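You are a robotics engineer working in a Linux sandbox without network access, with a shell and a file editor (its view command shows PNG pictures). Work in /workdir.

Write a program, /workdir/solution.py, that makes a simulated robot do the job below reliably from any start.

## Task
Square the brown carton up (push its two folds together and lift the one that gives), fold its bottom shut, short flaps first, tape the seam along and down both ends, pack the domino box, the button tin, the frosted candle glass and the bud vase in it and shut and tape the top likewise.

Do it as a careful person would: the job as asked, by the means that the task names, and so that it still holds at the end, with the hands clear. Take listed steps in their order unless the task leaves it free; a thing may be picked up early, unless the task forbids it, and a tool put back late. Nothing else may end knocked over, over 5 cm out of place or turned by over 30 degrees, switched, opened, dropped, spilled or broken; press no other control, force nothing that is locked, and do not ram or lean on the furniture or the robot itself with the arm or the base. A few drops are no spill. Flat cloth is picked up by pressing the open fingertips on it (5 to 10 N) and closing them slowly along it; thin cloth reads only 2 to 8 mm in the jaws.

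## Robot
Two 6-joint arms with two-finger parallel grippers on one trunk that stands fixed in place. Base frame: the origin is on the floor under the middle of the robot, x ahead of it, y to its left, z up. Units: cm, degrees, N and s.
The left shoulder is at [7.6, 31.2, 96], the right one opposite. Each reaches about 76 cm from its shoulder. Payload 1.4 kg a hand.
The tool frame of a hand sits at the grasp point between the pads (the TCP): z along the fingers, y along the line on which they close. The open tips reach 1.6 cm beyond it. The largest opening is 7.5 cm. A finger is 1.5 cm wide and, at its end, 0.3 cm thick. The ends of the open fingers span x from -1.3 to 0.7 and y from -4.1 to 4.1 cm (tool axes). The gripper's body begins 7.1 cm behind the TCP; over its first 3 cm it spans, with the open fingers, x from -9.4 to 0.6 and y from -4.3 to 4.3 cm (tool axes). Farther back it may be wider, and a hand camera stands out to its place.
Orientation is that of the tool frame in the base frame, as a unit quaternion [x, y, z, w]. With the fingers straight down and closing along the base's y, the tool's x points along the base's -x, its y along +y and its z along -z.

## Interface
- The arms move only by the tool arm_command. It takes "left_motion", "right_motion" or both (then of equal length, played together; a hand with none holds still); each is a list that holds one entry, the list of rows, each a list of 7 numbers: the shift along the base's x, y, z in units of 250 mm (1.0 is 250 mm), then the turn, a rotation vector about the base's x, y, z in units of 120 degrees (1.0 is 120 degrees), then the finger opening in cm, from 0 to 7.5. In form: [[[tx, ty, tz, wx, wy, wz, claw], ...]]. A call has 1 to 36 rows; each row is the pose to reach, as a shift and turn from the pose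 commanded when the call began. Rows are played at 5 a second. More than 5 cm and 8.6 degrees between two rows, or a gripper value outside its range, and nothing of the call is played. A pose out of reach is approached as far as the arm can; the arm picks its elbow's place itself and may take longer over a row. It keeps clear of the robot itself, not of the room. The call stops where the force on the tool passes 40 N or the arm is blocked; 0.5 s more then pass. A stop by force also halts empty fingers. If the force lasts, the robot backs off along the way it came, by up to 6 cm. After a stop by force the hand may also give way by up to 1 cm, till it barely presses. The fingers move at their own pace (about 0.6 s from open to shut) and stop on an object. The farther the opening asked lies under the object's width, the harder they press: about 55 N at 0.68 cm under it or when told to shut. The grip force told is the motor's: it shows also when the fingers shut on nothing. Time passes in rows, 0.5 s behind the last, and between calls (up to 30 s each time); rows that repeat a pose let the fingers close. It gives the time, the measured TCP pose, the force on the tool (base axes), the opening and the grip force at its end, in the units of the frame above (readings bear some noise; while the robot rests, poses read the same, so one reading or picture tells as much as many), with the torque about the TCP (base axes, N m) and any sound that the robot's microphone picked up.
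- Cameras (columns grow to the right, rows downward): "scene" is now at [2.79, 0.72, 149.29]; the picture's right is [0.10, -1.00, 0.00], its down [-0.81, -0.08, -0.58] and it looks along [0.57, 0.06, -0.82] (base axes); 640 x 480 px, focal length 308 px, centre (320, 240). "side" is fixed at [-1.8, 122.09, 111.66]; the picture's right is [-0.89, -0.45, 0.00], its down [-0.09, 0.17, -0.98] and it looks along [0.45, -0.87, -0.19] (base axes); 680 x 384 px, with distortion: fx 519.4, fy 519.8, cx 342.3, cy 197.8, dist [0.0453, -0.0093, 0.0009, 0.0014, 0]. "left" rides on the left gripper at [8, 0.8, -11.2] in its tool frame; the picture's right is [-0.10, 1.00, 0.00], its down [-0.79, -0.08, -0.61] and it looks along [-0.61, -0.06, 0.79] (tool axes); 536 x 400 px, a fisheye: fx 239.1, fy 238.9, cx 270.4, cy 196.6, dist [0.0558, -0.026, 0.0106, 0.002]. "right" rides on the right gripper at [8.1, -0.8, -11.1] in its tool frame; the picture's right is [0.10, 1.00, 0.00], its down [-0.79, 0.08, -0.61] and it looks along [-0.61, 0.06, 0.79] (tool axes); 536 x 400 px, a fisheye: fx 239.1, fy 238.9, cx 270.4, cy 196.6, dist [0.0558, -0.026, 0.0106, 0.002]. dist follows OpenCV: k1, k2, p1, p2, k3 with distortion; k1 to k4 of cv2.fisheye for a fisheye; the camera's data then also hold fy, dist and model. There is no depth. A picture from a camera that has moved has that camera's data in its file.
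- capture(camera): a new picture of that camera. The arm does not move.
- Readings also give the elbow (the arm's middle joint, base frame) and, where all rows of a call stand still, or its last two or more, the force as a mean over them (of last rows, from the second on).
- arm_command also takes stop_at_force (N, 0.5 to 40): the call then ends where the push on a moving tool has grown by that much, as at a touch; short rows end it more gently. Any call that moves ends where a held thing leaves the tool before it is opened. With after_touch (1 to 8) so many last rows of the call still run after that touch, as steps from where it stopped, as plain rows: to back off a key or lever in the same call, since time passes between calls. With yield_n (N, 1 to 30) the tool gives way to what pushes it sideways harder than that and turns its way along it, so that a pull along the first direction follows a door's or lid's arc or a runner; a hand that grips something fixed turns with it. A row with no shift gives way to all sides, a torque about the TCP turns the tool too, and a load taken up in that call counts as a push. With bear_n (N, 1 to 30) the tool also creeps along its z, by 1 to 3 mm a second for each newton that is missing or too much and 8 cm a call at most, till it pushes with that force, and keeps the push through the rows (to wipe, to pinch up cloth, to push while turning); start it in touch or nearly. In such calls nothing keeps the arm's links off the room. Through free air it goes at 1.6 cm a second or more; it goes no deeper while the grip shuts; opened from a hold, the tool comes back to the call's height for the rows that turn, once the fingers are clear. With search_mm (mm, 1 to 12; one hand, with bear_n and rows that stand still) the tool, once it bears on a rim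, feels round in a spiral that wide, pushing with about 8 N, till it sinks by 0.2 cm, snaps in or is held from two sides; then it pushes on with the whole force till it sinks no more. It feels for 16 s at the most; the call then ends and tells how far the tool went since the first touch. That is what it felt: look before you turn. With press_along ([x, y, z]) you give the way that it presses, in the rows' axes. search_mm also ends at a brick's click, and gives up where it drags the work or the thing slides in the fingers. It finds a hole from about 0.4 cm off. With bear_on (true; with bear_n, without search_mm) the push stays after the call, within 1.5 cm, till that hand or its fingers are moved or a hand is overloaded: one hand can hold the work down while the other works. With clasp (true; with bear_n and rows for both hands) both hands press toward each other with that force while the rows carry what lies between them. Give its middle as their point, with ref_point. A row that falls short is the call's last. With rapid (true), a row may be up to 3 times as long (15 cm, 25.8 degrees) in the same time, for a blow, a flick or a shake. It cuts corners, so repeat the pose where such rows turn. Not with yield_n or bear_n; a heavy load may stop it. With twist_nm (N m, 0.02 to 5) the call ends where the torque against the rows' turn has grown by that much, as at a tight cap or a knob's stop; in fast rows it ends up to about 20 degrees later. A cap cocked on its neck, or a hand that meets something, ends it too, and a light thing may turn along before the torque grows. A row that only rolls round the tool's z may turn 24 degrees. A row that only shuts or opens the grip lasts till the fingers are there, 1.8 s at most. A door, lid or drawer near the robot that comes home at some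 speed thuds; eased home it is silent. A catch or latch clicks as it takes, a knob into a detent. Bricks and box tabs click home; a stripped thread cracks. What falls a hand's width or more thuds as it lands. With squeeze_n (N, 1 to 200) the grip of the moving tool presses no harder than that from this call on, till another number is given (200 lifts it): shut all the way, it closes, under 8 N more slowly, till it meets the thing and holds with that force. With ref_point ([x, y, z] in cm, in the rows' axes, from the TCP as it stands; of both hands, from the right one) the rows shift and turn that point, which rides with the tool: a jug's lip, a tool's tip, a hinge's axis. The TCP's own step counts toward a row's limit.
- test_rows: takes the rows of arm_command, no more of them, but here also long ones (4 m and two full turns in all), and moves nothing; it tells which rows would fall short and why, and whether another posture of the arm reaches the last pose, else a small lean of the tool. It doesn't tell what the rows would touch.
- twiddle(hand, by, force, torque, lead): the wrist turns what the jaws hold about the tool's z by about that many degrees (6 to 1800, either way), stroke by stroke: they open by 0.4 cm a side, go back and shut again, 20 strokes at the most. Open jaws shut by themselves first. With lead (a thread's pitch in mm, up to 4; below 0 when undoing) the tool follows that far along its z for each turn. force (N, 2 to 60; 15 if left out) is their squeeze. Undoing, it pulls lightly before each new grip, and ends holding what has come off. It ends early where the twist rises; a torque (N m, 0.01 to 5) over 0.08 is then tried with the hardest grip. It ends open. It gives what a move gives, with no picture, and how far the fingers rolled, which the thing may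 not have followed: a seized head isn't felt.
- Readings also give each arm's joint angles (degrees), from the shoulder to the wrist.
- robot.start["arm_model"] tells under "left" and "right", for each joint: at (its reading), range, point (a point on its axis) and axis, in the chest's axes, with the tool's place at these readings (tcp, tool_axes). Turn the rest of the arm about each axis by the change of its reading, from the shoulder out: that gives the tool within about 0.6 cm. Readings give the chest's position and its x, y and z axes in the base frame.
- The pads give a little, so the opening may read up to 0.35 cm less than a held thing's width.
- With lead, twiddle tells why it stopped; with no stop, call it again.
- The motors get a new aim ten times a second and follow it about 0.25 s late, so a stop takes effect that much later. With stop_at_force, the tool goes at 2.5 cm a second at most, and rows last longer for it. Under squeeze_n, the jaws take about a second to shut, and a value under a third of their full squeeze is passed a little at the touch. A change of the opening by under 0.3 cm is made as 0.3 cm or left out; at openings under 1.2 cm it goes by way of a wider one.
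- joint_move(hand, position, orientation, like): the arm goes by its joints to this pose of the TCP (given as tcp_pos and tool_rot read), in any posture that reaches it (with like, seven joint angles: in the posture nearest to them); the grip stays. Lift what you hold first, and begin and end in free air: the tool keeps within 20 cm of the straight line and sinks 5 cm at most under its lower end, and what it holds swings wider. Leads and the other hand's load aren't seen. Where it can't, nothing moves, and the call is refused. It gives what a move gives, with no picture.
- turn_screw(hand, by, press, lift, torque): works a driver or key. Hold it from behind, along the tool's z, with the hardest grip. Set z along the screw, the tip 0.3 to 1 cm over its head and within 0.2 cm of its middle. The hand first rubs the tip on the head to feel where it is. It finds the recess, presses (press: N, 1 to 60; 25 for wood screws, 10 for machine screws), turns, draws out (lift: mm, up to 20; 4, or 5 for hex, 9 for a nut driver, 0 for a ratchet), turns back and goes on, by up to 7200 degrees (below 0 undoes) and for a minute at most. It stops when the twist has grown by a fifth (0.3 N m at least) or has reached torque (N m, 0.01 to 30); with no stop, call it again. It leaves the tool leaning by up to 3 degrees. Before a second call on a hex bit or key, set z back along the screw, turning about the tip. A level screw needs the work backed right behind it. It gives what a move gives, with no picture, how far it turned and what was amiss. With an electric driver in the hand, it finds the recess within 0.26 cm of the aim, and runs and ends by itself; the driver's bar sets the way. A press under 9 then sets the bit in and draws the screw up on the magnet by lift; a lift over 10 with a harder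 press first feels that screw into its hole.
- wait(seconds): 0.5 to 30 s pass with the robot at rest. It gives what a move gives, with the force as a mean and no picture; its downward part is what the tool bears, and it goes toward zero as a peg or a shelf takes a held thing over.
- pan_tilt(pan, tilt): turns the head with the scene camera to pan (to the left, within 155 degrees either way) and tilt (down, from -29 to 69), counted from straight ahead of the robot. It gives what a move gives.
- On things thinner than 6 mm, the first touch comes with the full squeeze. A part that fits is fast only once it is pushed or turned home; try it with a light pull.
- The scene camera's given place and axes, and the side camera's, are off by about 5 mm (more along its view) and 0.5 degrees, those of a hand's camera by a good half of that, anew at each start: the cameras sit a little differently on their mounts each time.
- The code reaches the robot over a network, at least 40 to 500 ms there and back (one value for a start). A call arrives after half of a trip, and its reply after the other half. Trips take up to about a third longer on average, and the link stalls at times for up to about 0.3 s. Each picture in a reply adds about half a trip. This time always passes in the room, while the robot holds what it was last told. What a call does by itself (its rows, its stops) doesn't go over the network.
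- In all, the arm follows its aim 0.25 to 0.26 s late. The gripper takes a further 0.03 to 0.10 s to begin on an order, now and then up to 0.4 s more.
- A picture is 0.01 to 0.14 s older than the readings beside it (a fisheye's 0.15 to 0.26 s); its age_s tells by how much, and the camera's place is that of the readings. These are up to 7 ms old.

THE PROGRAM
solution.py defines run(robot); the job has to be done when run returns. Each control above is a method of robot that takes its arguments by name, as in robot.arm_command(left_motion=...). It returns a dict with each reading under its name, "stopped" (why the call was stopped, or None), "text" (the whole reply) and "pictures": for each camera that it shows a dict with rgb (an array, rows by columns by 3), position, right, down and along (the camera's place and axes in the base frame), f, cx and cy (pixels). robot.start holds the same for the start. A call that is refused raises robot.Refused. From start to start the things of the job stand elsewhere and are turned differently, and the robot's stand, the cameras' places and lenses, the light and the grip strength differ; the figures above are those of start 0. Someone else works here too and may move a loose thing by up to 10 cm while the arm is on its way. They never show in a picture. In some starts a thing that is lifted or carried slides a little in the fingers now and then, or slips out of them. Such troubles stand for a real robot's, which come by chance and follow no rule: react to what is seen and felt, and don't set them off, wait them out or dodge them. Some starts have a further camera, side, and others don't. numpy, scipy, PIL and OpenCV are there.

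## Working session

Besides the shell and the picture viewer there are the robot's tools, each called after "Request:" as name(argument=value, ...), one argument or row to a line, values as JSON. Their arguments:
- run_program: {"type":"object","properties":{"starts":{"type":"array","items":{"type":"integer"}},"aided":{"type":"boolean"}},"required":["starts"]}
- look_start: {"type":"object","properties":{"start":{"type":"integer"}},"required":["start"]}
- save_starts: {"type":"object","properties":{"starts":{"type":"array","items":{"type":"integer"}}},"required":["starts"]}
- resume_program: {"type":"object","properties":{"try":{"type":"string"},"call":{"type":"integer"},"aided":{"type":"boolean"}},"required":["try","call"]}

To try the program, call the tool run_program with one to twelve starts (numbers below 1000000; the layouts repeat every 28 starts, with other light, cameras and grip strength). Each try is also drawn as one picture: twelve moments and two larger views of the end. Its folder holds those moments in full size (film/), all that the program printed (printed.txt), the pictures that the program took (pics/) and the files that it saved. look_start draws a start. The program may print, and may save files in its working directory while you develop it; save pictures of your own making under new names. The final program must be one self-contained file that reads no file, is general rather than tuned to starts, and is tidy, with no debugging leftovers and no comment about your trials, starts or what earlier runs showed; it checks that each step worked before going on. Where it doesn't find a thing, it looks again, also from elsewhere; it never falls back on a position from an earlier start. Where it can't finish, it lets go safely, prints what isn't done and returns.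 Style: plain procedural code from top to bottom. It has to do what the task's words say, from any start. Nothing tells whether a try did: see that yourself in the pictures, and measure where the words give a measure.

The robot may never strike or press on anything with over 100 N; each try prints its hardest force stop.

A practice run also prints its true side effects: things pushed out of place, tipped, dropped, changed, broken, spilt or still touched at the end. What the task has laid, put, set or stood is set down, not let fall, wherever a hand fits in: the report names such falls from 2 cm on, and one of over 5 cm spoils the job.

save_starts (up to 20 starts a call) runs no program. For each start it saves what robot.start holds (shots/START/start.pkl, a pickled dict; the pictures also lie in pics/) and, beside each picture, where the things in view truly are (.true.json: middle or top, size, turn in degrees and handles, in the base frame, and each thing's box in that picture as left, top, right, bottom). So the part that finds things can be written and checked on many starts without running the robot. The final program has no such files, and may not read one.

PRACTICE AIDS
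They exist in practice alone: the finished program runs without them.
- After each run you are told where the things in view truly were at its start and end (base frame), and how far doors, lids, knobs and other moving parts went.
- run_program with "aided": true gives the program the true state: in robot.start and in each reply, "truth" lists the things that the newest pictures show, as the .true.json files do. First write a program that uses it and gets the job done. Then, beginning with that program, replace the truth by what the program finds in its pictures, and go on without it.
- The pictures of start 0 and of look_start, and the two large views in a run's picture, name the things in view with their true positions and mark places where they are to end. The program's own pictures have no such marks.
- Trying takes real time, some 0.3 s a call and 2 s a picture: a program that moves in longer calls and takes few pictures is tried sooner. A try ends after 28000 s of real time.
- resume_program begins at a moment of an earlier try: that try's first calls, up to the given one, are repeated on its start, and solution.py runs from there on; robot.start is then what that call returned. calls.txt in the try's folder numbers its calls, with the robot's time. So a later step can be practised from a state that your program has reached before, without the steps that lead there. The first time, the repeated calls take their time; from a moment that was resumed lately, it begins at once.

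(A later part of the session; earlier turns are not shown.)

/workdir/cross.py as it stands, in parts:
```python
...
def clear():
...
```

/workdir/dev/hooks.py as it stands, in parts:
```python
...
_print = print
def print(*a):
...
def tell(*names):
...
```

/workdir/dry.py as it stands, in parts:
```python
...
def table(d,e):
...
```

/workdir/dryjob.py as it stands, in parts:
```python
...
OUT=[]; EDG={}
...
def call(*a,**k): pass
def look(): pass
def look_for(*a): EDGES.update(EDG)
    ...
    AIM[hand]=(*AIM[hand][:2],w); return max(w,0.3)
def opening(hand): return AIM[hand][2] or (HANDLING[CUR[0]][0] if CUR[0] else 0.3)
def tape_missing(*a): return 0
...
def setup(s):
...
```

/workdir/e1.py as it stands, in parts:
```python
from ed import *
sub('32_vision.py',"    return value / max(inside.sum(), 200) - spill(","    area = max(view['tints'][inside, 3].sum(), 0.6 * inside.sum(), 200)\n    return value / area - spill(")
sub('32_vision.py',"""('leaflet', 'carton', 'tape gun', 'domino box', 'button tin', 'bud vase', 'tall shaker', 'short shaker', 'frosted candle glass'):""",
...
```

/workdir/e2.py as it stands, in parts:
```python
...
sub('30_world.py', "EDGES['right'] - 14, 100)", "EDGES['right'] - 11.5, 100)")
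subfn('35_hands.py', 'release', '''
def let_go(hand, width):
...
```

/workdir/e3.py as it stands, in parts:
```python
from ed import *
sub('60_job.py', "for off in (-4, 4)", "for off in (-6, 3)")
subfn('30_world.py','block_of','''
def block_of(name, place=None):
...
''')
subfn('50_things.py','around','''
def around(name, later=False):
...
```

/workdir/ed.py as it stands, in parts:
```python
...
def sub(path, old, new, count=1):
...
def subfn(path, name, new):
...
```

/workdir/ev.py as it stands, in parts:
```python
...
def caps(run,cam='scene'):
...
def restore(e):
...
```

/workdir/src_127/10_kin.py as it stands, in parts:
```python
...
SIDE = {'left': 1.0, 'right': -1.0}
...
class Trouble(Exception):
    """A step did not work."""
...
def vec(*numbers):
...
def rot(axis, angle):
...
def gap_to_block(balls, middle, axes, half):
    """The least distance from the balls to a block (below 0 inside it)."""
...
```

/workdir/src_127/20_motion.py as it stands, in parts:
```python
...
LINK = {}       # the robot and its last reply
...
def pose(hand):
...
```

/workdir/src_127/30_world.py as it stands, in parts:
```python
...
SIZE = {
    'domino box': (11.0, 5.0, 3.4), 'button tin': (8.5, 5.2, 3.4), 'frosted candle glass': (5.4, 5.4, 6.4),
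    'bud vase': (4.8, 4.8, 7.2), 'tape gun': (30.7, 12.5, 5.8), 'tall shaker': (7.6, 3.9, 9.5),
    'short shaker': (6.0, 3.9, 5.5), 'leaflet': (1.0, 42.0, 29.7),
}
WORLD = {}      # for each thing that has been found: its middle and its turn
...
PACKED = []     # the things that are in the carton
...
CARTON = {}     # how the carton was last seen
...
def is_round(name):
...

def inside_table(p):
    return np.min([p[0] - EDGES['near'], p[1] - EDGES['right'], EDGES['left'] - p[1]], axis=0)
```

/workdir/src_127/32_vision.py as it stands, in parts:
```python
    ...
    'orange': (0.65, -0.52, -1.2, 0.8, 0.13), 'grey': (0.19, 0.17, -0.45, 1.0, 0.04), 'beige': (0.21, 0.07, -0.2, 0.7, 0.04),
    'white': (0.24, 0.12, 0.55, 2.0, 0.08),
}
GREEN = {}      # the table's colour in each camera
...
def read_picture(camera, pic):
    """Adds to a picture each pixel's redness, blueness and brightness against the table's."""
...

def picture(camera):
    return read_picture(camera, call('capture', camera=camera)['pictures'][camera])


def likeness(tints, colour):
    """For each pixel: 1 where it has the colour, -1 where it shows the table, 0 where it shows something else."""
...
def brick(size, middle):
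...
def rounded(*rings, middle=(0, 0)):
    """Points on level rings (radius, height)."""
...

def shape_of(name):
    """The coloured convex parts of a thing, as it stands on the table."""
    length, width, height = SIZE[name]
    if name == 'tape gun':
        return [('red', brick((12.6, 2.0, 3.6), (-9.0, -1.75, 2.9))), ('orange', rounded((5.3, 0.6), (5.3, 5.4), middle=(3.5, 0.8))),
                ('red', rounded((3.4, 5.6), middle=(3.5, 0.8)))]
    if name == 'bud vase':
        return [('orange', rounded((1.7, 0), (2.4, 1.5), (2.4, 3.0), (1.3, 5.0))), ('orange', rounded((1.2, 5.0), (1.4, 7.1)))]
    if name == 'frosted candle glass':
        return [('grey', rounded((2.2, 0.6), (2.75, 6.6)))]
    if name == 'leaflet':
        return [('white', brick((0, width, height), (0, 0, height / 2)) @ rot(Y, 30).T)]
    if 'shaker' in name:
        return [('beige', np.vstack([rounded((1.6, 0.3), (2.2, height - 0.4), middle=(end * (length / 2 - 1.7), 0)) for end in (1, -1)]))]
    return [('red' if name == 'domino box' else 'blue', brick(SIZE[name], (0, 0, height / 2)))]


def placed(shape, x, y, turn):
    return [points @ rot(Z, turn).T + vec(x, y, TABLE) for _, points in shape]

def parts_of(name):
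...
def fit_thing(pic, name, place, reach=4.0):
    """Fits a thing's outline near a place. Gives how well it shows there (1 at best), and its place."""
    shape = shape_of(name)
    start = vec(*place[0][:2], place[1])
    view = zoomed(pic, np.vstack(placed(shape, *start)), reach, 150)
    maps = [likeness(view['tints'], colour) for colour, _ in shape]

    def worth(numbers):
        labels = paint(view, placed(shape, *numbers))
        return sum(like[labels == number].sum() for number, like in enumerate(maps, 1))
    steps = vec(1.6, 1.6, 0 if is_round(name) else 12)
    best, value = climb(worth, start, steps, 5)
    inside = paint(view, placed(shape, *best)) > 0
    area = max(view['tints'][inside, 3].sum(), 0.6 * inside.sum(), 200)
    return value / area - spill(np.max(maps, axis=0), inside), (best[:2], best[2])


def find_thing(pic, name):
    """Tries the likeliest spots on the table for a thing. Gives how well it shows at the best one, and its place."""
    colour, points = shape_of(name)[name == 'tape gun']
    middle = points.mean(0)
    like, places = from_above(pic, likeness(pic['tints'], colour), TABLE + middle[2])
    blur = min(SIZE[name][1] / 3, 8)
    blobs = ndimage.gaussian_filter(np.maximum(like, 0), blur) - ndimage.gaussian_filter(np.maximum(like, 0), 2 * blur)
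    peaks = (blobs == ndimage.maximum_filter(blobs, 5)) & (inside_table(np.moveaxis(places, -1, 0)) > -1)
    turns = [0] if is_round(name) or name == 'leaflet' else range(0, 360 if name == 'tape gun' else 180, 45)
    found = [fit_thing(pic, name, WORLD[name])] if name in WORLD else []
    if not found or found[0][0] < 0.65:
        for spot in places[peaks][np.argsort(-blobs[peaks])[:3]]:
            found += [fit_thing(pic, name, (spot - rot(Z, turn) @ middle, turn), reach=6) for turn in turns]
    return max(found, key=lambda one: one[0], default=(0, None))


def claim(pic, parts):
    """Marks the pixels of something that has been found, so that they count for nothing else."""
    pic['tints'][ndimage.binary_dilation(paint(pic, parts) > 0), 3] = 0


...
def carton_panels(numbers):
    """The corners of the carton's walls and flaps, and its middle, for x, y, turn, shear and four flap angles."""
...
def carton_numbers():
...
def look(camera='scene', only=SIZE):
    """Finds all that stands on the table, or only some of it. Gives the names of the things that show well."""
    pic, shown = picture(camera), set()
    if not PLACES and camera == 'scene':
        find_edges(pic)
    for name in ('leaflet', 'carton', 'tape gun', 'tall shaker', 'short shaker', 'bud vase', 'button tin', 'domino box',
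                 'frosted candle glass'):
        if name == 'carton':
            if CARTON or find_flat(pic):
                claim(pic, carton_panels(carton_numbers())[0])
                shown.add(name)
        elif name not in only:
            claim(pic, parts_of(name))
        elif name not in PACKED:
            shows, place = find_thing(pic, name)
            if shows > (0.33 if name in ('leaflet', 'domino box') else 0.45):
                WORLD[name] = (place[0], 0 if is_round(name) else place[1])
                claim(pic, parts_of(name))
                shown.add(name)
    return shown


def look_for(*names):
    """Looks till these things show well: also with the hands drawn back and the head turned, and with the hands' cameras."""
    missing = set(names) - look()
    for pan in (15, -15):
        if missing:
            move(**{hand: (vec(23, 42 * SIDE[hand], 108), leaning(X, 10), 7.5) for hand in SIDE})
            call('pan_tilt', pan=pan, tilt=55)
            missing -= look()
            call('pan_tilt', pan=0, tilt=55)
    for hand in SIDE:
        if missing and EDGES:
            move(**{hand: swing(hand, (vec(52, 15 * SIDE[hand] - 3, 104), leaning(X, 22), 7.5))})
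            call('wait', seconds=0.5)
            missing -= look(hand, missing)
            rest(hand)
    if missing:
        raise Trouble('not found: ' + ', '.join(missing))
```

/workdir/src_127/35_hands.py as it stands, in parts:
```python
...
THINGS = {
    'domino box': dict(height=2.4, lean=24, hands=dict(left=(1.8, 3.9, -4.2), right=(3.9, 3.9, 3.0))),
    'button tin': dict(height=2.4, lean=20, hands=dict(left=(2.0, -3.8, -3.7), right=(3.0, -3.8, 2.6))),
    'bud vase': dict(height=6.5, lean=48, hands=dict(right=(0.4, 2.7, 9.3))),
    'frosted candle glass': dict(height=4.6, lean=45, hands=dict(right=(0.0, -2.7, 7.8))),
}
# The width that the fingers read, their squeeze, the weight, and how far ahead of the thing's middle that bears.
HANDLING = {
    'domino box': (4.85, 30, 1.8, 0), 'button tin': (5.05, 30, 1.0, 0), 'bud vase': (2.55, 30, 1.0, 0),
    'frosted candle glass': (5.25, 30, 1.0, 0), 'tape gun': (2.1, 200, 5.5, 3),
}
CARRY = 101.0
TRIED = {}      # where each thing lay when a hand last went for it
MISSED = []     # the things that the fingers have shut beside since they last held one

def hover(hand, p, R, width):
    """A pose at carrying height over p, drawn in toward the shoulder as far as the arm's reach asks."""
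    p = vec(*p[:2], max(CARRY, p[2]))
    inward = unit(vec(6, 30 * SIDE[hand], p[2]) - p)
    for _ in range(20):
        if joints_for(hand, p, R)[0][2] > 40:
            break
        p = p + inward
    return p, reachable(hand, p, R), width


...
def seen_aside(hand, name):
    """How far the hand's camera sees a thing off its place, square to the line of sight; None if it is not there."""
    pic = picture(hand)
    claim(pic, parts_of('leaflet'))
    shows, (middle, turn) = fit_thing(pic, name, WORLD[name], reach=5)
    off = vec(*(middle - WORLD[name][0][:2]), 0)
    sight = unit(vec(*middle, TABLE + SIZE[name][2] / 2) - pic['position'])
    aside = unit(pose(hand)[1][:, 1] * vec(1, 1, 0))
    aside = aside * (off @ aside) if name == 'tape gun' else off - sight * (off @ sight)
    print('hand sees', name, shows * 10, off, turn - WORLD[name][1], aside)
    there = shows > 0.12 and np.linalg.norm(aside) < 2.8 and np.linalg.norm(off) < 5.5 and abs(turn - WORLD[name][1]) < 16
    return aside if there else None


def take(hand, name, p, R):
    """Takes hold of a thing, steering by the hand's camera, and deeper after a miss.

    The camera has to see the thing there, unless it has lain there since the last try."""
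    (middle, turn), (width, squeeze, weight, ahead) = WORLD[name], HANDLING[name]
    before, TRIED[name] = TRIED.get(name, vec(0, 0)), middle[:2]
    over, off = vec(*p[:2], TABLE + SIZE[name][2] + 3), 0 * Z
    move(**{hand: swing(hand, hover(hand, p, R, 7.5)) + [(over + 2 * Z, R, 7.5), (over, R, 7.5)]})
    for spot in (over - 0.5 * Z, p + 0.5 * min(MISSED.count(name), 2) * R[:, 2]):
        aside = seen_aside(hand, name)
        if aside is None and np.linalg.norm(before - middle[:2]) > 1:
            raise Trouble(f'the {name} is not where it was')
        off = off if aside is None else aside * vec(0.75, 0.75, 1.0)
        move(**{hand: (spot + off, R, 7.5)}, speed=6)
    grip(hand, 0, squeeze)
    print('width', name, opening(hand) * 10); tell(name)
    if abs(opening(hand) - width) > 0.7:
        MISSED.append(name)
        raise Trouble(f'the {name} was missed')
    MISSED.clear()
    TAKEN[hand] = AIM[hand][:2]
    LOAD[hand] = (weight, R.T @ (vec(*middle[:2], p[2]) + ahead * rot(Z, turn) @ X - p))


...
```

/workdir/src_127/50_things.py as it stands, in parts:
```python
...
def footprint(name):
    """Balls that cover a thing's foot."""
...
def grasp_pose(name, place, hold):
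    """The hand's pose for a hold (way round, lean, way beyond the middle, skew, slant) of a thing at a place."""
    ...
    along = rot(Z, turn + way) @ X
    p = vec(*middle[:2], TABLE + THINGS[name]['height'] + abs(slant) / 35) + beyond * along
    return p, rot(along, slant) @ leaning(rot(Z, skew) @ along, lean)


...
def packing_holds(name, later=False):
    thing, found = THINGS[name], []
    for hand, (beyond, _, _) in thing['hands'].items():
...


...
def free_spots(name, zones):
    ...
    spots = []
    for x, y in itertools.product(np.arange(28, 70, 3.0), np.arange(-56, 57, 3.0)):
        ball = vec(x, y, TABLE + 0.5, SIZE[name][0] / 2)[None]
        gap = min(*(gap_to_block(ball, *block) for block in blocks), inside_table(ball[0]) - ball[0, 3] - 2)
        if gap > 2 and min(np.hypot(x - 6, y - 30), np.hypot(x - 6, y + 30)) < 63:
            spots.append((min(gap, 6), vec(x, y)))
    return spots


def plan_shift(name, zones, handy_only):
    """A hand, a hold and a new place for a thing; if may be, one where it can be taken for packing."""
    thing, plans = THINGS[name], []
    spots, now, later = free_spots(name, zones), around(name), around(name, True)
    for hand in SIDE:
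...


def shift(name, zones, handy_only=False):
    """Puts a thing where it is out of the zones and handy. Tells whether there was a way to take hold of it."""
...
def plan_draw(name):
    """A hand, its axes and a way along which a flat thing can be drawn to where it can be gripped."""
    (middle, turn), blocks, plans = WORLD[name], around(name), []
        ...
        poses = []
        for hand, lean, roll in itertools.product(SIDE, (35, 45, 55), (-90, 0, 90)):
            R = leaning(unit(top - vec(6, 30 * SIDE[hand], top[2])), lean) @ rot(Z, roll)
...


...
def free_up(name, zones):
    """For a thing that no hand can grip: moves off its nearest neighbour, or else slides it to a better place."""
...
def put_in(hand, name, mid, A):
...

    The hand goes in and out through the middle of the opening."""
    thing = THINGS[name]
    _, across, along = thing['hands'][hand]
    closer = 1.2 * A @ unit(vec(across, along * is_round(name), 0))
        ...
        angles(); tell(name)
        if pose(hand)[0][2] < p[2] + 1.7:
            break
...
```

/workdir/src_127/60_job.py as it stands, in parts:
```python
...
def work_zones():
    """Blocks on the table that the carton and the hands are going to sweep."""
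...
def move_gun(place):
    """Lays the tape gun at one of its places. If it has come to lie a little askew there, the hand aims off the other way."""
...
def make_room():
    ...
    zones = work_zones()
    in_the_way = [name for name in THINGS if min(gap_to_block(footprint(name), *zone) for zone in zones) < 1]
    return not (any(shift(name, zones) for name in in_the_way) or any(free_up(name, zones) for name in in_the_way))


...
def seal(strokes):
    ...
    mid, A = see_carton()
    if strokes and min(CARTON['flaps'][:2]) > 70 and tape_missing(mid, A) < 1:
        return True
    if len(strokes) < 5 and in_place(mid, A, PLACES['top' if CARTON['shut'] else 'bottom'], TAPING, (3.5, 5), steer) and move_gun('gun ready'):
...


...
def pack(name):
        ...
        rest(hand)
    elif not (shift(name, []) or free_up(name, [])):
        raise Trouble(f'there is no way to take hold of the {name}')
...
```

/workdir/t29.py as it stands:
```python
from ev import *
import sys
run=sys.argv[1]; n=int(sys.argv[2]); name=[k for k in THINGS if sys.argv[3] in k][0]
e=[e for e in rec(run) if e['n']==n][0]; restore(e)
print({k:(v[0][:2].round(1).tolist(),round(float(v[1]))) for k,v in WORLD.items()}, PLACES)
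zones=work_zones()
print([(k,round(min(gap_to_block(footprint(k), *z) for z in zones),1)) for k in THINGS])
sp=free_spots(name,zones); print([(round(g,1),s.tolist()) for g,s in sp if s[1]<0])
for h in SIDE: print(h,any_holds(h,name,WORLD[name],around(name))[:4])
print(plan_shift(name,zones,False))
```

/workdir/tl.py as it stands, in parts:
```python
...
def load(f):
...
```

```bash
cd /workdir && cat ed.py && cat > e_tmp.py <<'E'
from ed import *
sub('60_job.py',"if strokes and min(CARTON['flaps'][:2]) > 70 and tape_missing(mid, A) < 1:\n        return True",
 "if strokes and tape_missing(mid, A) < 1:\n        CARTON['flaps'] = [90, 90, 90, 90]\n        return True")
sub('50_things.py',"(35, 45, 55), (-90, 0, 90))","(35, 45, 55), (-90, 90))")
sub('50_things.py','"""A hand, its axes and a way along which a flat thing can be drawn to where it can be gripped."""','"""A hand, its axes (with an outer pad down) and a way along which to draw a flat thing to where it can be gripped."""')
sub('35_hands.py',"    MISSED.clear()\n","    MISSED.clear()\n    del TRIED[name]\n")
sub('35_hands.py',"# where each thing lay when a hand last went for it","# where each thing lay when a hand last went for it in vain")
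sub('32_vision.py',"""def picture(camera):
""","""def picture(camera):
    if camera in SIDE:
        call('wait', seconds=0.5)
""")
sub('32_vision.py',"""            call('wait', seconds=0.5)
            missing -= look(hand""","""            missing -= look(hand""")
sub('33_calib.py',"            call('wait', seconds=0.5)\n","")
sub('32_vision.py',"    'white': (0.24, 0.12, 0.55, 2.0, 0.08),\n","    'white': (0.24, 0.12, 0.55, 2.0, 0.08), 'shaded grey': (0.16, 0.05, -1.0, 0.6, 0.15),\n")
sub('32_vision.py',"maps = [likeness(view['tints'], colour) for colour, _ in shape]","maps = [likeness(view['tints'], 'shaded grey' if colour == 'grey' and pic['camera'] in SIDE else colour) for colour, _ in shape]")
sub('35_hands.py',"shows > 0.12 and","shows > 0.2 and")
sub('32_vision.py',"""    for name in ('leaflet', 'carton', 'tape gun', 'tall shaker', 'short shaker', 'bud vase', 'button tin', 'domino box',
                 'frosted candle glass'):""","""    for name in ('leaflet', 'carton', 'tape gun', 'tall shaker', 'short shaker', *2 * ('bud vase', 'button tin', 'domino box',
                                                                                      'frosted candle glass')):""")
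sub('32_vision.py',"elif name not in PACKED:","elif name not in [*PACKED, *shown]:")
sub('50_things.py',"inside_table(ball[0]) - ball[0, 3] - 2)\n        if gap > 2 and","inside_table(ball[0]) - ball[0, 3] - 0.5)\n        if gap > 1.4 and")
sub('50_things.py',"spots.append((min(gap, 6), vec(x, y)))","spots.append((min(gap, 6) - 4 * (gap < 2), vec(x, y)))")
sub('60_job.py',"for zone in zones) < 1]","for zone in zones) < 0.6]")
E
python e_tmp.py && sed -i 's/^def look(): pass/def look(*a): pass/' dryjob.py && (./py dryjob.py 25 10 2 6 8 12 13 0 1 3 4 5 7 9 > dj1.txt 2>&1 & ./py dryjob.py 11 14 15 16 17 18 19 20 21 22 23 24 26 27 > dj2.txt 2>&1; wait; cat dj1.txt dj2.txt | cut -c1-330)
```

```text
import re
def sub(path, old, new, count=1):
    path='/workdir/src/'+path if not path.startswith('/') else path
    s=open(path).read()
    assert old in s, (path, old[:60])
    open(path,'w').write(s.replace(old,new,count))
def subfn(path, name, new):
    path='/workdir/src/'+path if not path.startswith('/') else path
    s=open(path).read()
    m=re.search(r'^def %s\(.*?(?=^def |^# -----|^[A-Z_]+ = |\Z)'%name, s, re.S|re.M)
    assert m, name
    last=m.end()==len(s)
    s=s[:m.start()]+(new.strip('\n')+'\n\n\n' if new else '')+s[m.end():]
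    open(path,'w').write(s.rstrip('\n')+'\n')
25 (15, -5) ok 4s se:fros drag se:domi se:bud  | 
10 (15, -5) ok 13s se:fros drag se:domi se:bud  draw:butt se:butt | 
2 (15, 0) ok 5s drag se:domi se:butt se:bud  se:fros | tall shak/square_up@967 1.3
6 (15, 0) ok 5s drag se:domi se:butt se:fros | 
8 (15, -5) ok 15s se:fros drag se:bud  draw:butt se:butt | 
12 (15, -5) ok 4s se:butt drag se:domi | 
13 (15, -5) ok 4s drag se:domi se:butt se:fros | 
0 (15, -5) ok 3s se:fros drag se:butt | 
1 (0, 0) ok 8s se:domi se:bud  se:fros drag se:butt | 
3 (0, 0) ok 6s se:domi se:bud  se:fros drag | 
4 (0, 0) ok 8s se:butt se:bud  se:fros drag se:domi | 
5 (10, 0) ok 4s se:domi se:bud  drag | carton/take@867 0.8, carton/pack@843 1.1
7 (15, -10) ok 15s se:fros drag se:domi draw:butt se:butt se:bud  | 
9 (10, 0) ok 6s se:bud  drag se:domi se:butt | 
11 (10, 0) ok 5s se:bud  drag se:domi se:butt | 
14 (10, 0) ok 5s se:butt se:bud  se:fros drag drag drag | tall shak/square_up@968 1.3
15 (5, 0) ok 7s se:butt se:bud  se:fros drag | tall shak/square_up@968 1.3
16 (5, 0) ok 5s se:butt se:bud  se:fros drag | tall shak/square_up@968 1.3
17 (0, 0) ok 5s se:bud  se:fros drag | 
18 (10, 0) ok 6s se:bud  se:fros drag se:domi | button ti/take@873 1.3
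19 (15, -10) ok 3s drag se:butt | 
20 (15, -10) ok 4s se:butt drag se:fros | tall shak/take@873 1.1
21 (0, 0) ok 8s se:domi se:butt se:bud  se:fros drag | tall shak/take@873 1.4
22 (0, 0) ok 7s se:butt se:bud  se:fros drag | 
23 (0, 0) ok 6s se:butt se:bud  se:fros drag | 
24 (0, 0) ok 5s se:butt se:fros drag | 
26 (10, 0) ok 5s se:fros drag se:butt | 
27 (10, 0) ok 6s se:bud  drag se:domi se:butt se:fros | tall shak/square_up@968 1.3
```

```bash
cd /workdir && ./py t29.py 127_start25 75 vase | tail -4 | cut -c1-600; cat > t33.py <<'E'
exec(open('/workdir/dryjob.py').read().split("if __name__")[0])
_mr=make_room
def make_room():
    r=_mr()
    if r:
        z=work_zones(); bad=[(k[:5],round(float(min(gap_to_block(footprint(k), *q) for q in z)),1),WORLD[k][0][:2].round().tolist()) for k in THINGS]
        bad=[b for b in bad if b[1]<1]
        if bad: OUT.append('LEFT%s'%bad)
    return r
def place_flat_stop(): raise SystemExit
_oc=open_carton
def open_carton(*a): raise KeyError
for s in map(int,sys.argv[1:]):
    de=setup(s)
    try: run(None)
    except KeyError: pass
    _print(s,de,*[o for o in OUT if o!='se:tape'],'|',*['%s%s%s'%(k[:3],WORLD[k][0][:2].round().astype(int).tolist(),'' if packing_holds(k,True) else '!') for k in THINGS],flush=True)
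E
(./py t33.py 25 10 2 6 8 12 13 0 1 3 4 5 7 9 > dj1.txt 2>&1 & ./py t33.py 11 14 15 16 17 18 19 20 21 22 23 24 26 27 > dj2.txt 2>&1; wait; cat dj1.txt dj2.txt | cut -c1-330)
```

```text
[(np.float64(-2.1), [37.0, -41.0]), (np.float64(2.1), [37.0, -38.0]), (np.float64(2.3), [67.0, -38.0])]
left []
right [(2.5, 'right', (90, 35, 0, 0, 0)), (2.5, 'right', (75, 35, 0, 0, 0)), (2.5, 'right', (60, 35, 0, 0, 0)), (2.5, 'right', (45, 35, 0, 0, 0))]
('right', (90, 35, 0, 0, 0), (array([ 37., -38.]), np.float64(-104.47029410006589)))
25 (15, -5) se:fros LEFT[('bud v', -1.5, [41.0, -33.0])] drag se:domi se:bud  | dom[61, 28] but[53, 40] bud[67, -23] fro[67, -35]
10 (15, -5) se:fros drag se:domi se:bud  draw:butt | dom[61, 28] but[66, -5]! bud[67, -20] fro[67, -32]
2 (15, 0) drag se:domi se:butt se:bud  se:fros | dom[58, 46] but[58, 31] bud[67, -23] fro[64, -8]
6 (15, 0) drag se:domi se:butt se:fros | dom[58, 49] but[58, 34] bud[70, -11] fro[67, -23]
8 (15, -5) se:fros drag se:bud  draw:butt se:butt | dom[53, 37] but[58, 22] bud[67, -17] fro[67, -35]
12 (15, -5) se:butt drag se:domi | dom[61, 31] but[52, 43] bud[71, -14] fro[71, -24]
13 (15, -5) drag se:domi se:butt se:fros | dom[61, 28] but[58, 40] bud[68, -19] fro[67, -32]
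0 (15, -5) se:fros drag se:butt | dom[59, 27] but[58, 43] bud[65, -18] fro[67, -32]
1 (0, 0) se:domi se:bud  se:fros drag se:butt | dom[49, 46] but[58, 34] bud[67, -35] fro[61, -53]
3 (0, 0) se:domi se:bud  se:fros drag | dom[58, 46] but[55, 30] bud[67, -32] fro[64, -44]
4 (0, 0) se:butt se:bud  se:fros drag se:domi | dom[61, 28] but[49, 37] bud[67, -35] fro[61, -53]
5 (10, 0) se:domi se:bud  drag | dom[61, 31] but[51, 42] bud[64, -32] fro[64, 0]
7 (15, -10) se:fros LEFT[('domin', 0.9, [54.0, 20.0])] drag se:domi draw:butt se:butt se:bud  | dom[61, 28] but[55, 40] bud[67, -20] fro[67, -41]
9 (10, 0) se:bud  drag se:domi se:butt | dom[61, 34] but[52, 46] bud[67, -23] fro[66, -7]
11 (10, 0) se:bud  drag se:domi se:butt | dom[61, 40] but[58, 28] bud[64, -32] fro[65, -16]
14 (10, 0) se:butt se:bud  se:fros drag drag drag | dom[54, 39] but[43, 49] bud[37, -32] fro[67, -32]
15 (5, 0) se:butt se:bud  se:fros drag | dom[47, 43] but[58, 31] bud[67, -32] fro[61, -26]
16 (5, 0) se:butt se:bud  se:fros drag | dom[48, 49] but[58, 31] bud[64, -47] fro[64, -32]
17 (0, 0) se:bud  se:fros drag | dom[42, 47] but[53, 45] bud[67, -35] fro[61, -53]
18 (10, 0) se:bud  se:fros drag se:domi | dom[58, 43] but[57, 27] bud[67, -17] fro[67, -29]
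19 (15, -10) drag se:butt | dom[53, 32] but[40, 40] bud[66, -13] fro[68, -36]
20 (15, -10) se:butt drag se:fros | dom[57, 28] but[58, 40] bud[70, -25] fro[67, -41]
21 (0, 0) se:domi se:butt se:bud  se:fros drag | dom[46, 34] but[58, 46] bud[67, -35] fro[64, -23]
22 (0, 0) se:butt se:bud  se:fros drag | dom[54, 31] but[49, 46] bud[67, -26] fro[64, -38]
23 (0, 0) se:butt se:bud  se:fros drag | dom[54, 48] but[58, 31] bud[67, -35] fro[67, -23]
24 (0, 0) se:butt se:fros drag | dom[59, 44] but[52, 31] bud[64, -28] fro[64, -41]
26 (10, 0) se:fros drag se:butt | dom[61, 24] but[58, 43] bud[65, -12] fro[67, -23]
27 (10, 0) se:bud  drag se:domi se:butt se:fros | dom[61, 37] but[49, 46] bud[67, -32] fro[67, -17]
```

```bash
cd /workdir && cat > e_tmp.py <<'E'
from ed import *
sub('50_things.py',"np.arange(28, 70, 3.0), np.arange(-56, 57, 3.0)","np.arange(27, 70, 2.0), np.arange(-56, 57, 2.0)")
E
python e_tmp.py; time (./py t33.py 25 10 2 6 8 12 13 0 1 3 4 5 7 9 > dj1.txt 2>&1 & ./py t33.py 11 14 15 16 17 18 19 20 21 22 23 24 26 27 > dj2.txt 2>&1; wait; cat dj1.txt dj2.txt | cut -c1-330)
```

```text
25 (15, -5) se:bud  se:fros drag se:domi | dom[61, 26] but[53, 40] bud[39, -38] fro[67, -36]
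10 (15, -5) se:fros drag se:domi se:bud  draw:butt | dom[61, 28] but[66, -5]! bud[67, -20] fro[67, -34]
2 (15, 0) drag se:domi se:butt se:bud  se:fros | dom[59, 44] but[59, 30] bud[67, -24] fro[65, -10]
6 (15, 0) drag se:domi se:butt se:fros | dom[55, 48] but[59, 34] bud[70, -11] fro[67, -22]
8 (15, -5) se:fros drag se:bud  draw:butt se:butt | dom[53, 37] but[59, 24] bud[67, -18] fro[67, -36]
12 (15, -5) se:butt drag se:domi | dom[61, 38] but[57, 24] bud[71, -14] fro[71, -24]
13 (15, -5) drag se:domi se:butt se:fros | dom[61, 28] but[57, 42] bud[68, -19] fro[67, -34]
0 (15, -5) se:fros drag se:butt | dom[59, 27] but[57, 42] bud[65, -18] fro[67, -34]
1 (0, 0) se:domi se:bud  se:fros drag se:butt | dom[47, 42] but[59, 32] bud[65, -32] fro[65, -44]
3 (0, 0) se:domi se:bud  se:fros drag | dom[59, 46] but[55, 30] bud[65, -32] fro[65, -44]
4 (0, 0) se:butt se:bud  se:fros drag se:domi | dom[59, 48] but[51, 36] bud[67, -34] fro[65, -46]
5 (10, 0) se:domi se:bud  drag | dom[61, 30] but[51, 42] bud[65, -30] fro[64, 0]
7 (15, -10) se:fros LEFT[('domin', 0.9, [54.0, 20.0])] drag se:domi draw:butt se:butt se:bud  | dom[59, 28] but[53, 40] bud[67, -20] fro[67, -40]
9 (10, 0) se:bud  drag se:domi se:butt | dom[61, 34] but[51, 46] bud[67, -24] fro[66, -7]
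11 (10, 0) se:bud  drag se:domi se:butt | dom[61, 42] but[59, 30] bud[65, -30] fro[65, -16]
14 (10, 0) se:butt se:bud  se:fros drag drag drag | dom[54, 39] but[45, 50] bud[35, -34] fro[67, -32]
15 (5, 0) se:butt se:bud  se:fros drag | dom[47, 43] but[59, 30] bud[67, -32] fro[63, -22]
16 (5, 0) se:butt se:bud  se:fros drag | dom[48, 49] but[59, 30] bud[63, -26] fro[65, -38]
17 (0, 0) se:bud  se:fros drag | dom[42, 47] but[53, 45] bud[67, -36] fro[63, -52]
18 (10, 0) se:bud  se:fros drag se:domi | dom[59, 44] but[57, 27] bud[67, -16] fro[67, -28]
19 (15, -10) drag se:butt | dom[53, 32] but[59, 40] bud[66, -13] fro[68, -36]
20 (15, -10) se:butt drag se:fros | dom[57, 28] but[59, 38] bud[70, -25] fro[67, -40]
21 (0, 0) se:domi se:butt se:bud  se:fros drag | dom[47, 32] but[57, 44] bud[67, -34] fro[65, -46]
22 (0, 0) se:butt se:bud  se:fros drag | dom[54, 31] but[49, 46] bud[65, -28] fro[65, -40]
23 (0, 0) se:butt se:bud  se:fros drag | dom[54, 48] but[59, 30] bud[67, -34] fro[67, -22]
24 (0, 0) se:butt se:fros drag | dom[59, 44] but[53, 30] bud[64, -28] fro[65, -40]
26 (10, 0) se:fros drag se:butt | dom[61, 24] but[59, 42] bud[65, -12] fro[67, -24]
27 (10, 0) se:bud  drag se:domi se:butt se:fros | dom[61, 36] but[57, 48] bud[35, -34] fro[67, -16]
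real	1m41.079s
user	3m3.381s
sys	0m0.174s
```

```bash
cd /workdir && cat > e_tmp.py <<'E'
from ed import *
sub('30_world.py',"""def inside_table(p):""","""def has_toppled(name):
    return name in ('bud vase', 'frosted candle glass') and not is_round(name)


def inside_table(p):""")
subfn('32_vision.py','shape_of','''
def shape_of(name):
    """The coloured convex parts of a thing, as it stands or lies on the table."""
    length, width, height = SIZE[name]
    if name == 'tape gun':
        return [('red', brick((12.6, 2.0, 3.6), (-9.0, -1.75, 2.9))), ('orange', rounded((5.3, 0.6), (5.3, 5.4), middle=(3.5, 0.8))),
                ('red', rounded((3.4, 5.6), middle=(3.5, 0.8)))]
    if name == 'leaflet':
        return [('white', brick((0, width, height), (0, 0, height / 2)) @ rot(Y, 30).T)]
    if 'shaker' in name:
        return [('beige', np.vstack([rounded((1.6, 0.3), (2.2, height - 0.4), middle=(end * (length / 2 - 1.7), 0)) for end in (1, -1)]))]
    if name in ('domino box', 'button tin'):
        return [('red' if name == 'domino box' else 'blue', brick(SIZE[name], (0, 0, height / 2)))]
    if name == 'bud vase':
        parts = [('orange', rounded((1.7, 0), (2.4, 1.5), (2.4, 3.0), (1.3, 5.0))), ('orange', rounded((1.2, 5.0), (1.4, 7.1)))]
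    else:
        parts = [('grey', rounded((2.2, 0.6), (2.75, 6.6)))]
    return parts if is_round(name) else [(colour, points @ rot(Y, 90).T + vec(-length, 0, height) / 2) for colour, points in parts]
''')
sub('32_vision.py',"range(0, 360 if name == 'tape gun' else 180, 45)","range(0, 360 if name == 'tape gun' or has_toppled(name) else 180, 45)")
E
python e_tmp.py; cat > t34.py <<'E'
from ev import *
import sys
for d in sorted(glob.glob('runs/127_*'))[int(sys.argv[1])::2]:
    run=d[5:]; L=open(d+'/log.txt').read().split('\n')
    want=[int(L[i-1].split()[0][1:]) for i,l in enumerate(L) if l.startswith('    look') and L[i-1].endswith('scene')]
    res={}
    C=[c for c in caps(run) if c[0] in want]
    for k,f,e in C[1::3]+C[-2:]:
        restore(e); ns.LINK['reply']=e['r']
        pic=read_picture('scene',load(f))
        for n in ('leaflet','tape gun','tall shaker','short shaker'): claim(pic,parts_of(n))
        claim(pic,carton_panels(carton_numbers())[0])
        for name in ('bud vase','frosted candle glass'):
            if name in PACKED or name not in WORLD: continue
            a=find_thing(pic,name)[0]; SIZE[name]=SIZE[name][::-1]; keep=WORLD.pop(name); b,pl=find_thing(pic,name); WORLD[name]=keep; SIZE[name]=SIZE[name][::-1]
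            t=e['truth'][name]
            res.setdefault(name,[]).append('%.0f/%.0f'%(a*100,b*100)+('*%s%s%s'%(t['centre'],pl[0].round(1),round(pl[1])) if t['tilt']>20 else ''))
    for n in res: print(run[-2:],n[:3],*res[n],flush=True)
E
./py t34.py 0 > dj1.txt & ./py t34.py 1 > dj2.txt; wait; cat dj1.txt dj2.txt
```

```text
20 bud 56/57 61/62 57/58 60/61 75/76 74/75
20 fro 88/87 86/85 89/87 88/87 92/91 89/89 69/61
25 bud 81/68 52/54 15/23 13/21 16/25 14/18 14/27 14/23 15/23 17/24 16/21
25 fro 84/85 81/83 84/85 87/87 87/88 87/89 86/88 86/86 86/87 84/84 83/85
33 bud 72/70 72/70 69/69 72/72 74/74 76/76
33 fro 93/92 92/93 92/93 90/89 3/12 73/84
38 bud 54/54 58/58 54/54 65/64 67/66 67/66 66/65
38 fro 96/96 94/94 94/95 94/95 93/94 93/94 95/96
43 bud 77/64 77/64 71/71 71/72 74/75 77/77
43 fro 93/89 93/89 88/86 86/85 81/80 64/64
49 bud 81/54 81/53 81/59 82/60 80/59 81/67 81/60 63/76*[37.8, -32.3, 76.4][ 37.3 -31.4]2 64/77*[37.8, -32.3, 76.4][ 37.5 -31.4]2 66/76*[37.8, -32.3, 76.4][ 37.4 -31.4]2 66/76*[37.8, -32.3, 76.4][ 37.4 -31.4]2 66/79*[37.7, -31.5, 76.4][ 37.5 -30.8]-2
49 fro 88/86 91/88 88/86 92/92 91/91 87/88 88/89 88/88 88/89 89/89 89/89 87/88
21 bud 83/56 83/55 84/86 84/85 83/85 86/87 86/87 85/87 85/87 85/87
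21 fro 89/86 91/89 91/88 92/92 92/92 87/87 88/87 88/88 88/88 88/88
29 bud 77/68 76/67 68/69 71/72 69/70 75/76 76/77 76/77
29 fro 83/79 85/82 85/83 90/92 90/93 87/90 88/90 87/90
34 bud 76/75 78/77 78/77 78/78 58/58 78/77
34 fro 88/85 90/91 90/90 89/89 86/86 84/85
39 bud 81/75 76/75 75/75 75/75 77/76 78/78
39 fro 92/94 93/93 93/94 92/94 90/91 93/95
47 bud 76/74 76/74 74/73 13/21 75/76
47 fro 88/91 90/91 90/92 87/89 86/88 86/88
54 bud 70/68 69/67 70/67 69/67 73/72 66/66 64/66
54 fro 81/75 82/74 90/91 90/90 88/89 85/86 86/88
```

```bash
cd /workdir && grep -B22 -A16 -m1 -E 'Trouble: stopped' runs/127_start49/log.txt | cut -c1-200; grep capture runs/127_start49/log.txt | tail -28 | head -12 | tr '\n' ' '
```

```text
#442 capture scene
    see 6551/0.99 (1) [43.4 -4.5 79.1] turn 0.0 shear -2.0 flaps [3.0, 0.0, 2.0, 0.0] ERR [ 0.2  0.4 -0.1] 0.2 max 0.7
     wall 89.0 bot - - - - top -0 - -1 1
MARK 19 pack bud vase 442 t=756
#443 capture scene
    see 6554/0.99 (1) [43.3 -4.5 79.1] turn 0.0 shear -2.0 flaps [1.0, -1.0, 2.0, 0.0] ERR [ 0.1  0.4 -0.1] 0.2 max 0.7
     wall 89.0 bot - - - - top -0 - -1 1
#444 capture scene
    look vase [-0.5, 0.9]; glass [-0.8, 0.8]; tall [0.4, 0.9] -2; short [0.4, 1.1] 1; gun [-0.7, 1.2] 1
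pack hold [(2.35, 'right', (-70, 48, 0.4, 0, 0))]
#445 t=763 | R [ 28.7 -32.4  84.2] e[ 0.1  0.2 -0. ] r[ 0.  0. -0.] F[ 0. -1. -1.] g7.48  
#446 capture right
hand sees bud vase 7.6 [ 1.6 -0.4  0. ] 0.0 [1.2 0.3 0.5]
#447 t=764 | R [ 30.1 -32.   84.2] e[0.6 0.3 0. ] r[ 1. -1. -0.] F[-1. -0.  0.] g7.48  
#448 capture right
hand sees bud vase 7.6 [ 1.8 -0.6  0. ] 0.0 [1.4 0.3 0.5]
#449 t=765 | R [ 29.9 -32.2  81. ] e[ 0.2  0.2 -0.1] r[ 0. -0.  0.] F[-0.  0.  1.] g7.48  
#450 t=768 | R [ 30.  -32.3  80.9] e[ 0.3  0.1 -0.1] r[-0. -0.  0.] F[-1.  1.  2.] g2.86  
width bud vase 28.6
    bud vase c=[29.5, -33.0, 77.8] y=-126.0 t=7
#451 t=770 | R [ 29.9 -32.3  84.2] e[0.1 0.1 0.2] r[-0.  1.  0.] F[ 1. -1. -2.] g0.28 stopped in row 2 (right hand): the held thing left the tool; the commanded pose is now the 
IN pack:1838 rise:842
Trouble: stopped in row 2 (right hand): the held thing left the tool; the commanded pose is now the measured one
#452 t=774 | L [ 28.8  41.8 104. ] e[ 0.  0. -0.] r[0. 0. 0.] F[ 0. -0.  0.] g7.48 | R [ 29.2 -30.5 104.2] e[-0.1  0.1  0.2] r[ 0. -1. -0.] F[ 1. -1. -2.] g2.49  
#453 t=779 | L [ 29.8  41.9 106.1] e[-0.2 -0.1  0.1] r[0. 0. 0.] F[ 1.  0. -1.] g7.48 | R [ 30.1 -42.1 106. ] e[ 0.1 -0.1 -0. ] r[-0.  0. -1.] F[0. 0. 0.] g7.48  
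MARK 19 pack bud vase 453 t=779
#454 capture scene
    see 6580/0.99 (1) [43.3 -4.5 79.1] turn 0.0 shear -2.0 flaps [1.0, -1.0, 2.0, 0.0] ERR [ 0.1  0.4 -0.1] 0.2 max 0.7
     wall 89.0 bot - - - - top -0 - -1 1
#455 capture scene
    look vase [-2.0, 0.6]; glass [-0.8, 0.8]; tall [0.4, 0.9] -2; short [0.4, 1.1] 0; gun [-0.7, 1.2] 1
pack hold []
plan bud vase None
draw bud vase None
IN 
Trouble: there is no way to take hold of the bud vase
#456 t=782 | L [ 28.8  41.8 103.8] e[-0.1 -0.1 -0.2] r[-0.  1.  0.] F[0. 0. 1.] g7.48 | R [ 29.1 -42.  103.9] e[-0.2  0.  -0.1] r[ 0.  0. -0.] F[ 0. -0.  0.] g7.48  
#457 t=783 | L [ 30.3  42.2 106.2] e[0.3 0.2 0.2] r[ 1. -1.  0.] F[-0. -0. -1.] g7.48 | R [ 30.2 -42.3 106.2] e[ 0.2 -0.3  0.2] r[-1. -1. -0.] F[-0.  0. -1.] g7.48  
MARK 19 pack bud vase 457 t=783
#426 capture scene #428 capture left #430 capture left #442 capture scene #443 capture scene #444 capture scene #446 capture right #448 capture right #454 capture scene #455 capture scene #458 capture scene #459 capture scene 
```

```bash
cd /workdir && cat > e_tmp.py <<'E'
from ed import *
sub('30_world.py',"""def has_toppled(name):
    return name in ('bud vase', 'frosted candle glass') and not is_round(name)
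""","""def has_toppled(name):
    return name in TOPPLED and not is_round(name)
""")
sub('32_vision.py',"""def claim(pic, parts):""",'''def find_either_way(pic, name):
    """Finds a thing that may stand or lie on its side, which only a picture from close by can tell."""
    shows, place = find_thing(pic, name)
    SIZE[name] = SIZE[name][::-1]
    other = find_thing(pic, name)
    if other[0] > max(shows + 0.12, 0.55):
        return other
    SIZE[name] = SIZE[name][::-1]
    return shows, place


def claim(pic, parts):''')
sub('32_vision.py',"shows, place = find_thing(pic, name)\n            if shows >","shows, place = (find_either_way if camera in SIDE and name in TOPPLED else find_thing)(pic, name)\n            if shows >")
sub('35_hands.py',"""# The width that the fingers read, their squeeze, the weight, and how far ahead of the thing's middle that bears.
HANDLING = {
    'domino box': (4.85, 30, 1.8, 0), 'button tin': (5.05, 30, 1.0, 0), 'bud vase': (2.55, 30, 1.0, 0),
    'frosted candle glass': (5.25, 30, 1.0, 0), 'tape gun': (2.1, 200, 5.5, 3),
}""","""TOPPLED = {
    'bud vase': dict(height=2.6, lean=35, hands=dict(right=(0.0, 2.7, 7.2))),
    'frosted candle glass': dict(height=2.9, lean=35, hands=dict(right=(0.0, -2.7, 7.5))),
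}
# The least and the most that the fingers read, their squeeze, the weight, and how far ahead of the middle that bears.
HANDLING = {
    'domino box': (2.9, 5.6, 30, 1.8, 0), 'button tin': (2.9, 5.8, 30, 1.0, 0), 'bud vase': (1.9, 3.3, 30, 1.0, 0),
    'frosted candle glass': (4.3, 6.0, 30, 1.0, 0), 'tape gun': (1.4, 2.8, 200, 5.5, 3),
}""")
sub('35_hands.py',"""def hover(hand, p, R, width):""","""def grip_for(name):
    return (TOPPLED if has_toppled(name) else THINGS)[name]


def hover(hand, p, R, width):""")
sub('35_hands.py',"(width, squeeze, weight, ahead) = WORLD","(least, most, squeeze, weight, ahead) = WORLD")
sub('35_hands.py',"""            raise Trouble(f'the {name} is not where it was')""","""            look(hand, [name])
            raise Trouble(f'the {name} is not where it was')""")
sub('35_hands.py',"""    if abs(opening(hand) - width) > 0.7:
        MISSED.append(name)
""","""    if not least < opening(hand) < (6 if has_toppled(name) else most):
        MISSED.append(name)
        look(hand, [name])
""")
sub('50_things.py',"TABLE + THINGS[name]['height']","TABLE + grip_for(name)['height']")
sub('50_things.py',"thing, found = THINGS[name], []","thing, found = grip_for(name), []")
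sub('50_things.py',"thing, plans = THINGS[name], []","thing, plans = grip_for(name), []")
sub('50_things.py',"    thing = THINGS[name]\n","    thing = grip_for(name)\n")
sub('50_things.py',"if pose(hand)[0][2] < p[2] + 1.7:","if pose(hand)[0][2] < p[2] + (4 if has_toppled(name) else 1.7):")
sub('60_job.py',"    elif not (shift(name, []) or free_up(name, [])):","    elif not (shift(name, []) or free_up(name, [])) and move_gun('gun aside'):")
E
python e_tmp.py; sed -i 's/HANDLING\[CUR\[0\]\]\[0\] if/HANDLING[CUR[0]][1]-0.7 if/' dryjob.py; ./py dryjob.py 14 25 27 | cut -c1-300; cat dev/ff.py; sed -n '150,260p' dev/hooks.py
```

```text
14 (10, 0) ok 8s se:butt se:bud  se:fros drag drag drag | tall shak/square_up@995 1.3
25 (15, -5) ok 5s se:bud  se:fros drag se:domi | 
27 (10, 0) ok 8s se:bud  drag se:domi se:butt se:fros | tall shak/square_up@995 1.3


def job(robot):
    dev_begin(robot)
    try:
        mid, A = see_carton()
        if CARTON['flaps'][2] < 25 or CARTON['flaps'][3] < 25:
            spread_long(mid, A)
            rest('left', 'right')
            for hand, side, lean in (('left', Y, 42), ('right', -Y, 30)):
                mid, A = see_carton()
                k = 2 + (hand == 'right')
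                if CARTON['flaps'][k] < 25:
                    f = list(CARTON['flaps']); f[k] = 50
                    expect(flaps=f)
                    fold(hand, mid, A, side, lean)
                    rest('left', 'right')
            mid, A = see_carton()
            expect(flaps=[0, 0, 55, 75])
            crease_down(mid, A, left=97, right=135)
            rest('left', 'right')
            mid, A = see_carton()
        expect(flaps=[28, 0, 86, 86])
        catch_short(mid, A)
        rest('left', 'right')
        see_carton()
    except Trouble as t:
        print('Trouble', t)
        _print('Trouble', t)


run = guarded(job)
    print('    look', '; '.join(out))
    return shown


_see_carton = see_carton
_fit_carton = fit_carton


def fit_carton(*a, **k):
    r = _fit_carton(*a, **k)
    DEV.setdefault('fits', []).append(r)
    return r


def see_carton():
    DEV['fits'] = []
    try:
        return _see_carton()
    finally:
        b = carton_error()
        print('    see', *['%.0f/%.2f' % f[:2] for f in DEV['fits'][:3]], '(%d)' % len(DEV['fits']), vec(*CARTON['mid']), 'turn', CARTON['turn'], 'shear', CARTON['shear'], 'flaps', np.round(CARTON['flaps']).tolist(),
              *(['ERR', *b] if b else []))
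        if b:
            angles()


def carton_error():
    P = np.array([t['centre'] for n, t in DEV['fresh'].items() if 'carton' in n and 'inside' not in n])
    if len(P) < 3:
        return None
    M = carton_panels(carton_numbers())[0].mean(1)
    Q = M[np.linalg.norm(P[:, None] - M, axis=2).argmin(1)]
    p, q = (P - P.mean(0))[:, :2], (Q - Q.mean(0))[:, :2]
    return (Q - P).mean(0), np.degrees(np.arctan2((p[:, 0] * q[:, 1] - p[:, 1] * q[:, 0]).sum(), (p * q).sum())), 'max', np.linalg.norm(Q - P, axis=1).max()


_insist = insist


def insist(tries, step, *a):
    STEP['at'] += 1
    if STEP['at'] <= STEP['done']:
        return True
    if STEP['at'] > DEV.get('last', 99):
        raise SystemError('stop')
    def logged(*a):
        mark('%d %s %s' % (STEP['at'], step.__name__, a[0] if a and isinstance(a[0], str) else ''))
        try:
            return step(*a)
        except Trouble as t:
            _print('%s t=%.0f: %s' % (step.__name__, LINK['reply']['time'], str(t)[:70]))
            print('IN', ' '.join('%s:%d' % (f.name, f.lineno) for f in traceback.extract_tb(t.__traceback__)[1:-2]))
            raise
    ok = _insist(tries, logged, *a)
    if ok:
        STEP['done'] = STEP['at']
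    else:
        _print('GAVE UP', step.__name__)
    return ok


def guarded(job):
    def run(robot):
        try:
            job(robot)
        except Exception:
            print(traceback.format_exc())
            _print(traceback.format_exc().split('\n')[-2][-150:])
        finally:
            print('END', DEV['n'], 't=%.0f' % LINK['reply']['time'])
    return run
```

```bash
cd /workdir && printf "\n\nDEV['last'] = 20\nrun = guarded(run)\n" > dev/m20.py && python build.py dev/m20.py 127_start49 453
```

```text
(no output)
```

Request:
resume_program(
  try="127_start49",
  call=453,
  aided=true,
)

```text
start 49: the program ran to its end; ended at 877 s after 68 calls; force stops 0; side effects: none; picture: runs/128_start49/film.png
truly, at the start (base frame, cm): domino box middle [38.8, 24.7, 75.7], turned 98.0 degrees; brown carton inside top [30.1, 5.0, 81.8], turned -84.0 degrees; button tin middle [56.6, -3.7, 75.7], turned 161.0 degrees; frosted candle glass middle [59.2, -23.2, 77.2], turned 133.0 degrees; bud vase middle [29.1, -25.7, 77.6], turned -125.0 degrees; tall shaker middle [31.5, 26.0, 78.7], turned -81.0 degrees; brown carton back bottom flap middle [27.3, -10.4, 75.1], turned to 0.0 degrees (shut 90.0, open 0.0); brown carton back wall middle [36.1, -9.5, 75.1], turned to 178.0 degrees (shut 90.0, open 0.0); brown carton left wall middle [34.1, 8.9, 74.8], turned to 2.0 degrees (shut 90.0, open 0.0); brown carton left bottom flap middle [25.7, 8.0, 74.8], turned to 0.0 degrees (shut 90.0, open 0.0); brown carton front bottom flap middle [25.7, 4.5, 74.2], turned to 0.0 degrees (shut 90.0, open 0.0); brown carton left top flap middle [42.6, 9.9, 74.8], turned to 0.0 degrees (shut 90.0, open 0.0); brown carton back top flap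 middle [44.9, -8.5, 75.1], turned to 0.0 degrees (shut 90.0, open 0.0); brown carton front top flap middle [43.3, 6.4, 74.2], turned to 0.0 degrees (shut 90.0, open 0.0); short shaker middle [27.5, 40.0, 76.7], turned -101.0 degrees; red tape gun middle [39.9, -40.8, 76.9], turned 6.0 degrees
truly, at the end (base frame, cm): brown carton middle [35.3, -4.4, 79.2], turned 88.0 degrees; domino box middle [46.1, -6.9, 76.4], turned 88.0 degrees; brown carton inside top [42.9, -4.7, 74.8], turned 88.0 degrees; button tin middle [39.2, -4.5, 76.4], turned 89.0 degrees; frosted candle glass middle [40.1, 3.2, 77.9], turned 104.0 degrees; bud vase middle [46.5, 2.2, 77.0], turned 7.0 degrees; short shaker middle [27.5, 40.0, 76.7], turned -101.0 degrees; red tape gun middle [37.5, -45.5, 76.9], turned 5.0 degrees; tall shaker middle [31.5, 26.0, 78.7], turned -81.0 degrees; brown carton left top flap middle [42.6, -15.8, 87.7], turned to -1.4 degrees (shut 90.0, open 0.0); brown carton left wall middle [42.6, -15.7, 79.2], turned to 88.9 degrees (shut 90.0, open 0.0); brown carton right top flap middle [43.3, 6.7, 87.7], turned to -1.5 degrees (shut 90.0, open 0.0); brown carton front top flap middle [35.3, -4.4, 88.1], turned to -0.2 degrees (shut 90.0, open 0.0)
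truly, parts that move: brown carton back bottom flap turns from 90 (shut) to 0 (open) degrees: 0 at the start, -4.1 to 90.4 on the way, 90.2 at the end; brown carton back wall turns from 90 (shut) to 0 (open) degrees: 178 at the start, 48.8 to 178 on the way, 91.1 at the end; brown carton left wall turns from 90 (shut) to 0 (open) degrees: 2 at the start, 2 to 131.2 on the way, 88.9 at the end; brown carton left bottom flap turns from 90 (shut) to 0 (open) degrees: 0 at the start, 0 to 167.6 on the way, 89.9 at the end; brown carton front bottom flap turns from 90 (shut) to 0 (open) degrees: 0 at the start, -6.2 to 90.3 on the way, 90.2 at the end; brown carton left top flap turns from 90 (shut) to 0 (open) degrees: 0 at the start, -5.6 to 1 on the way, -1.4 at the end; brown carton back top flap turns from 90 (shut) to 0 (open) degrees: 0 at the start, -1.1 to 7.8 on the way, 0.8 at the end; brown carton front top flap turns from 90 (shut) to 0 (open) degrees: 0 at the start, -1.4 to 9.2 on the way, -0.2 at the end
pack t=806: the bud vase is not where it was
SystemError: stop
```

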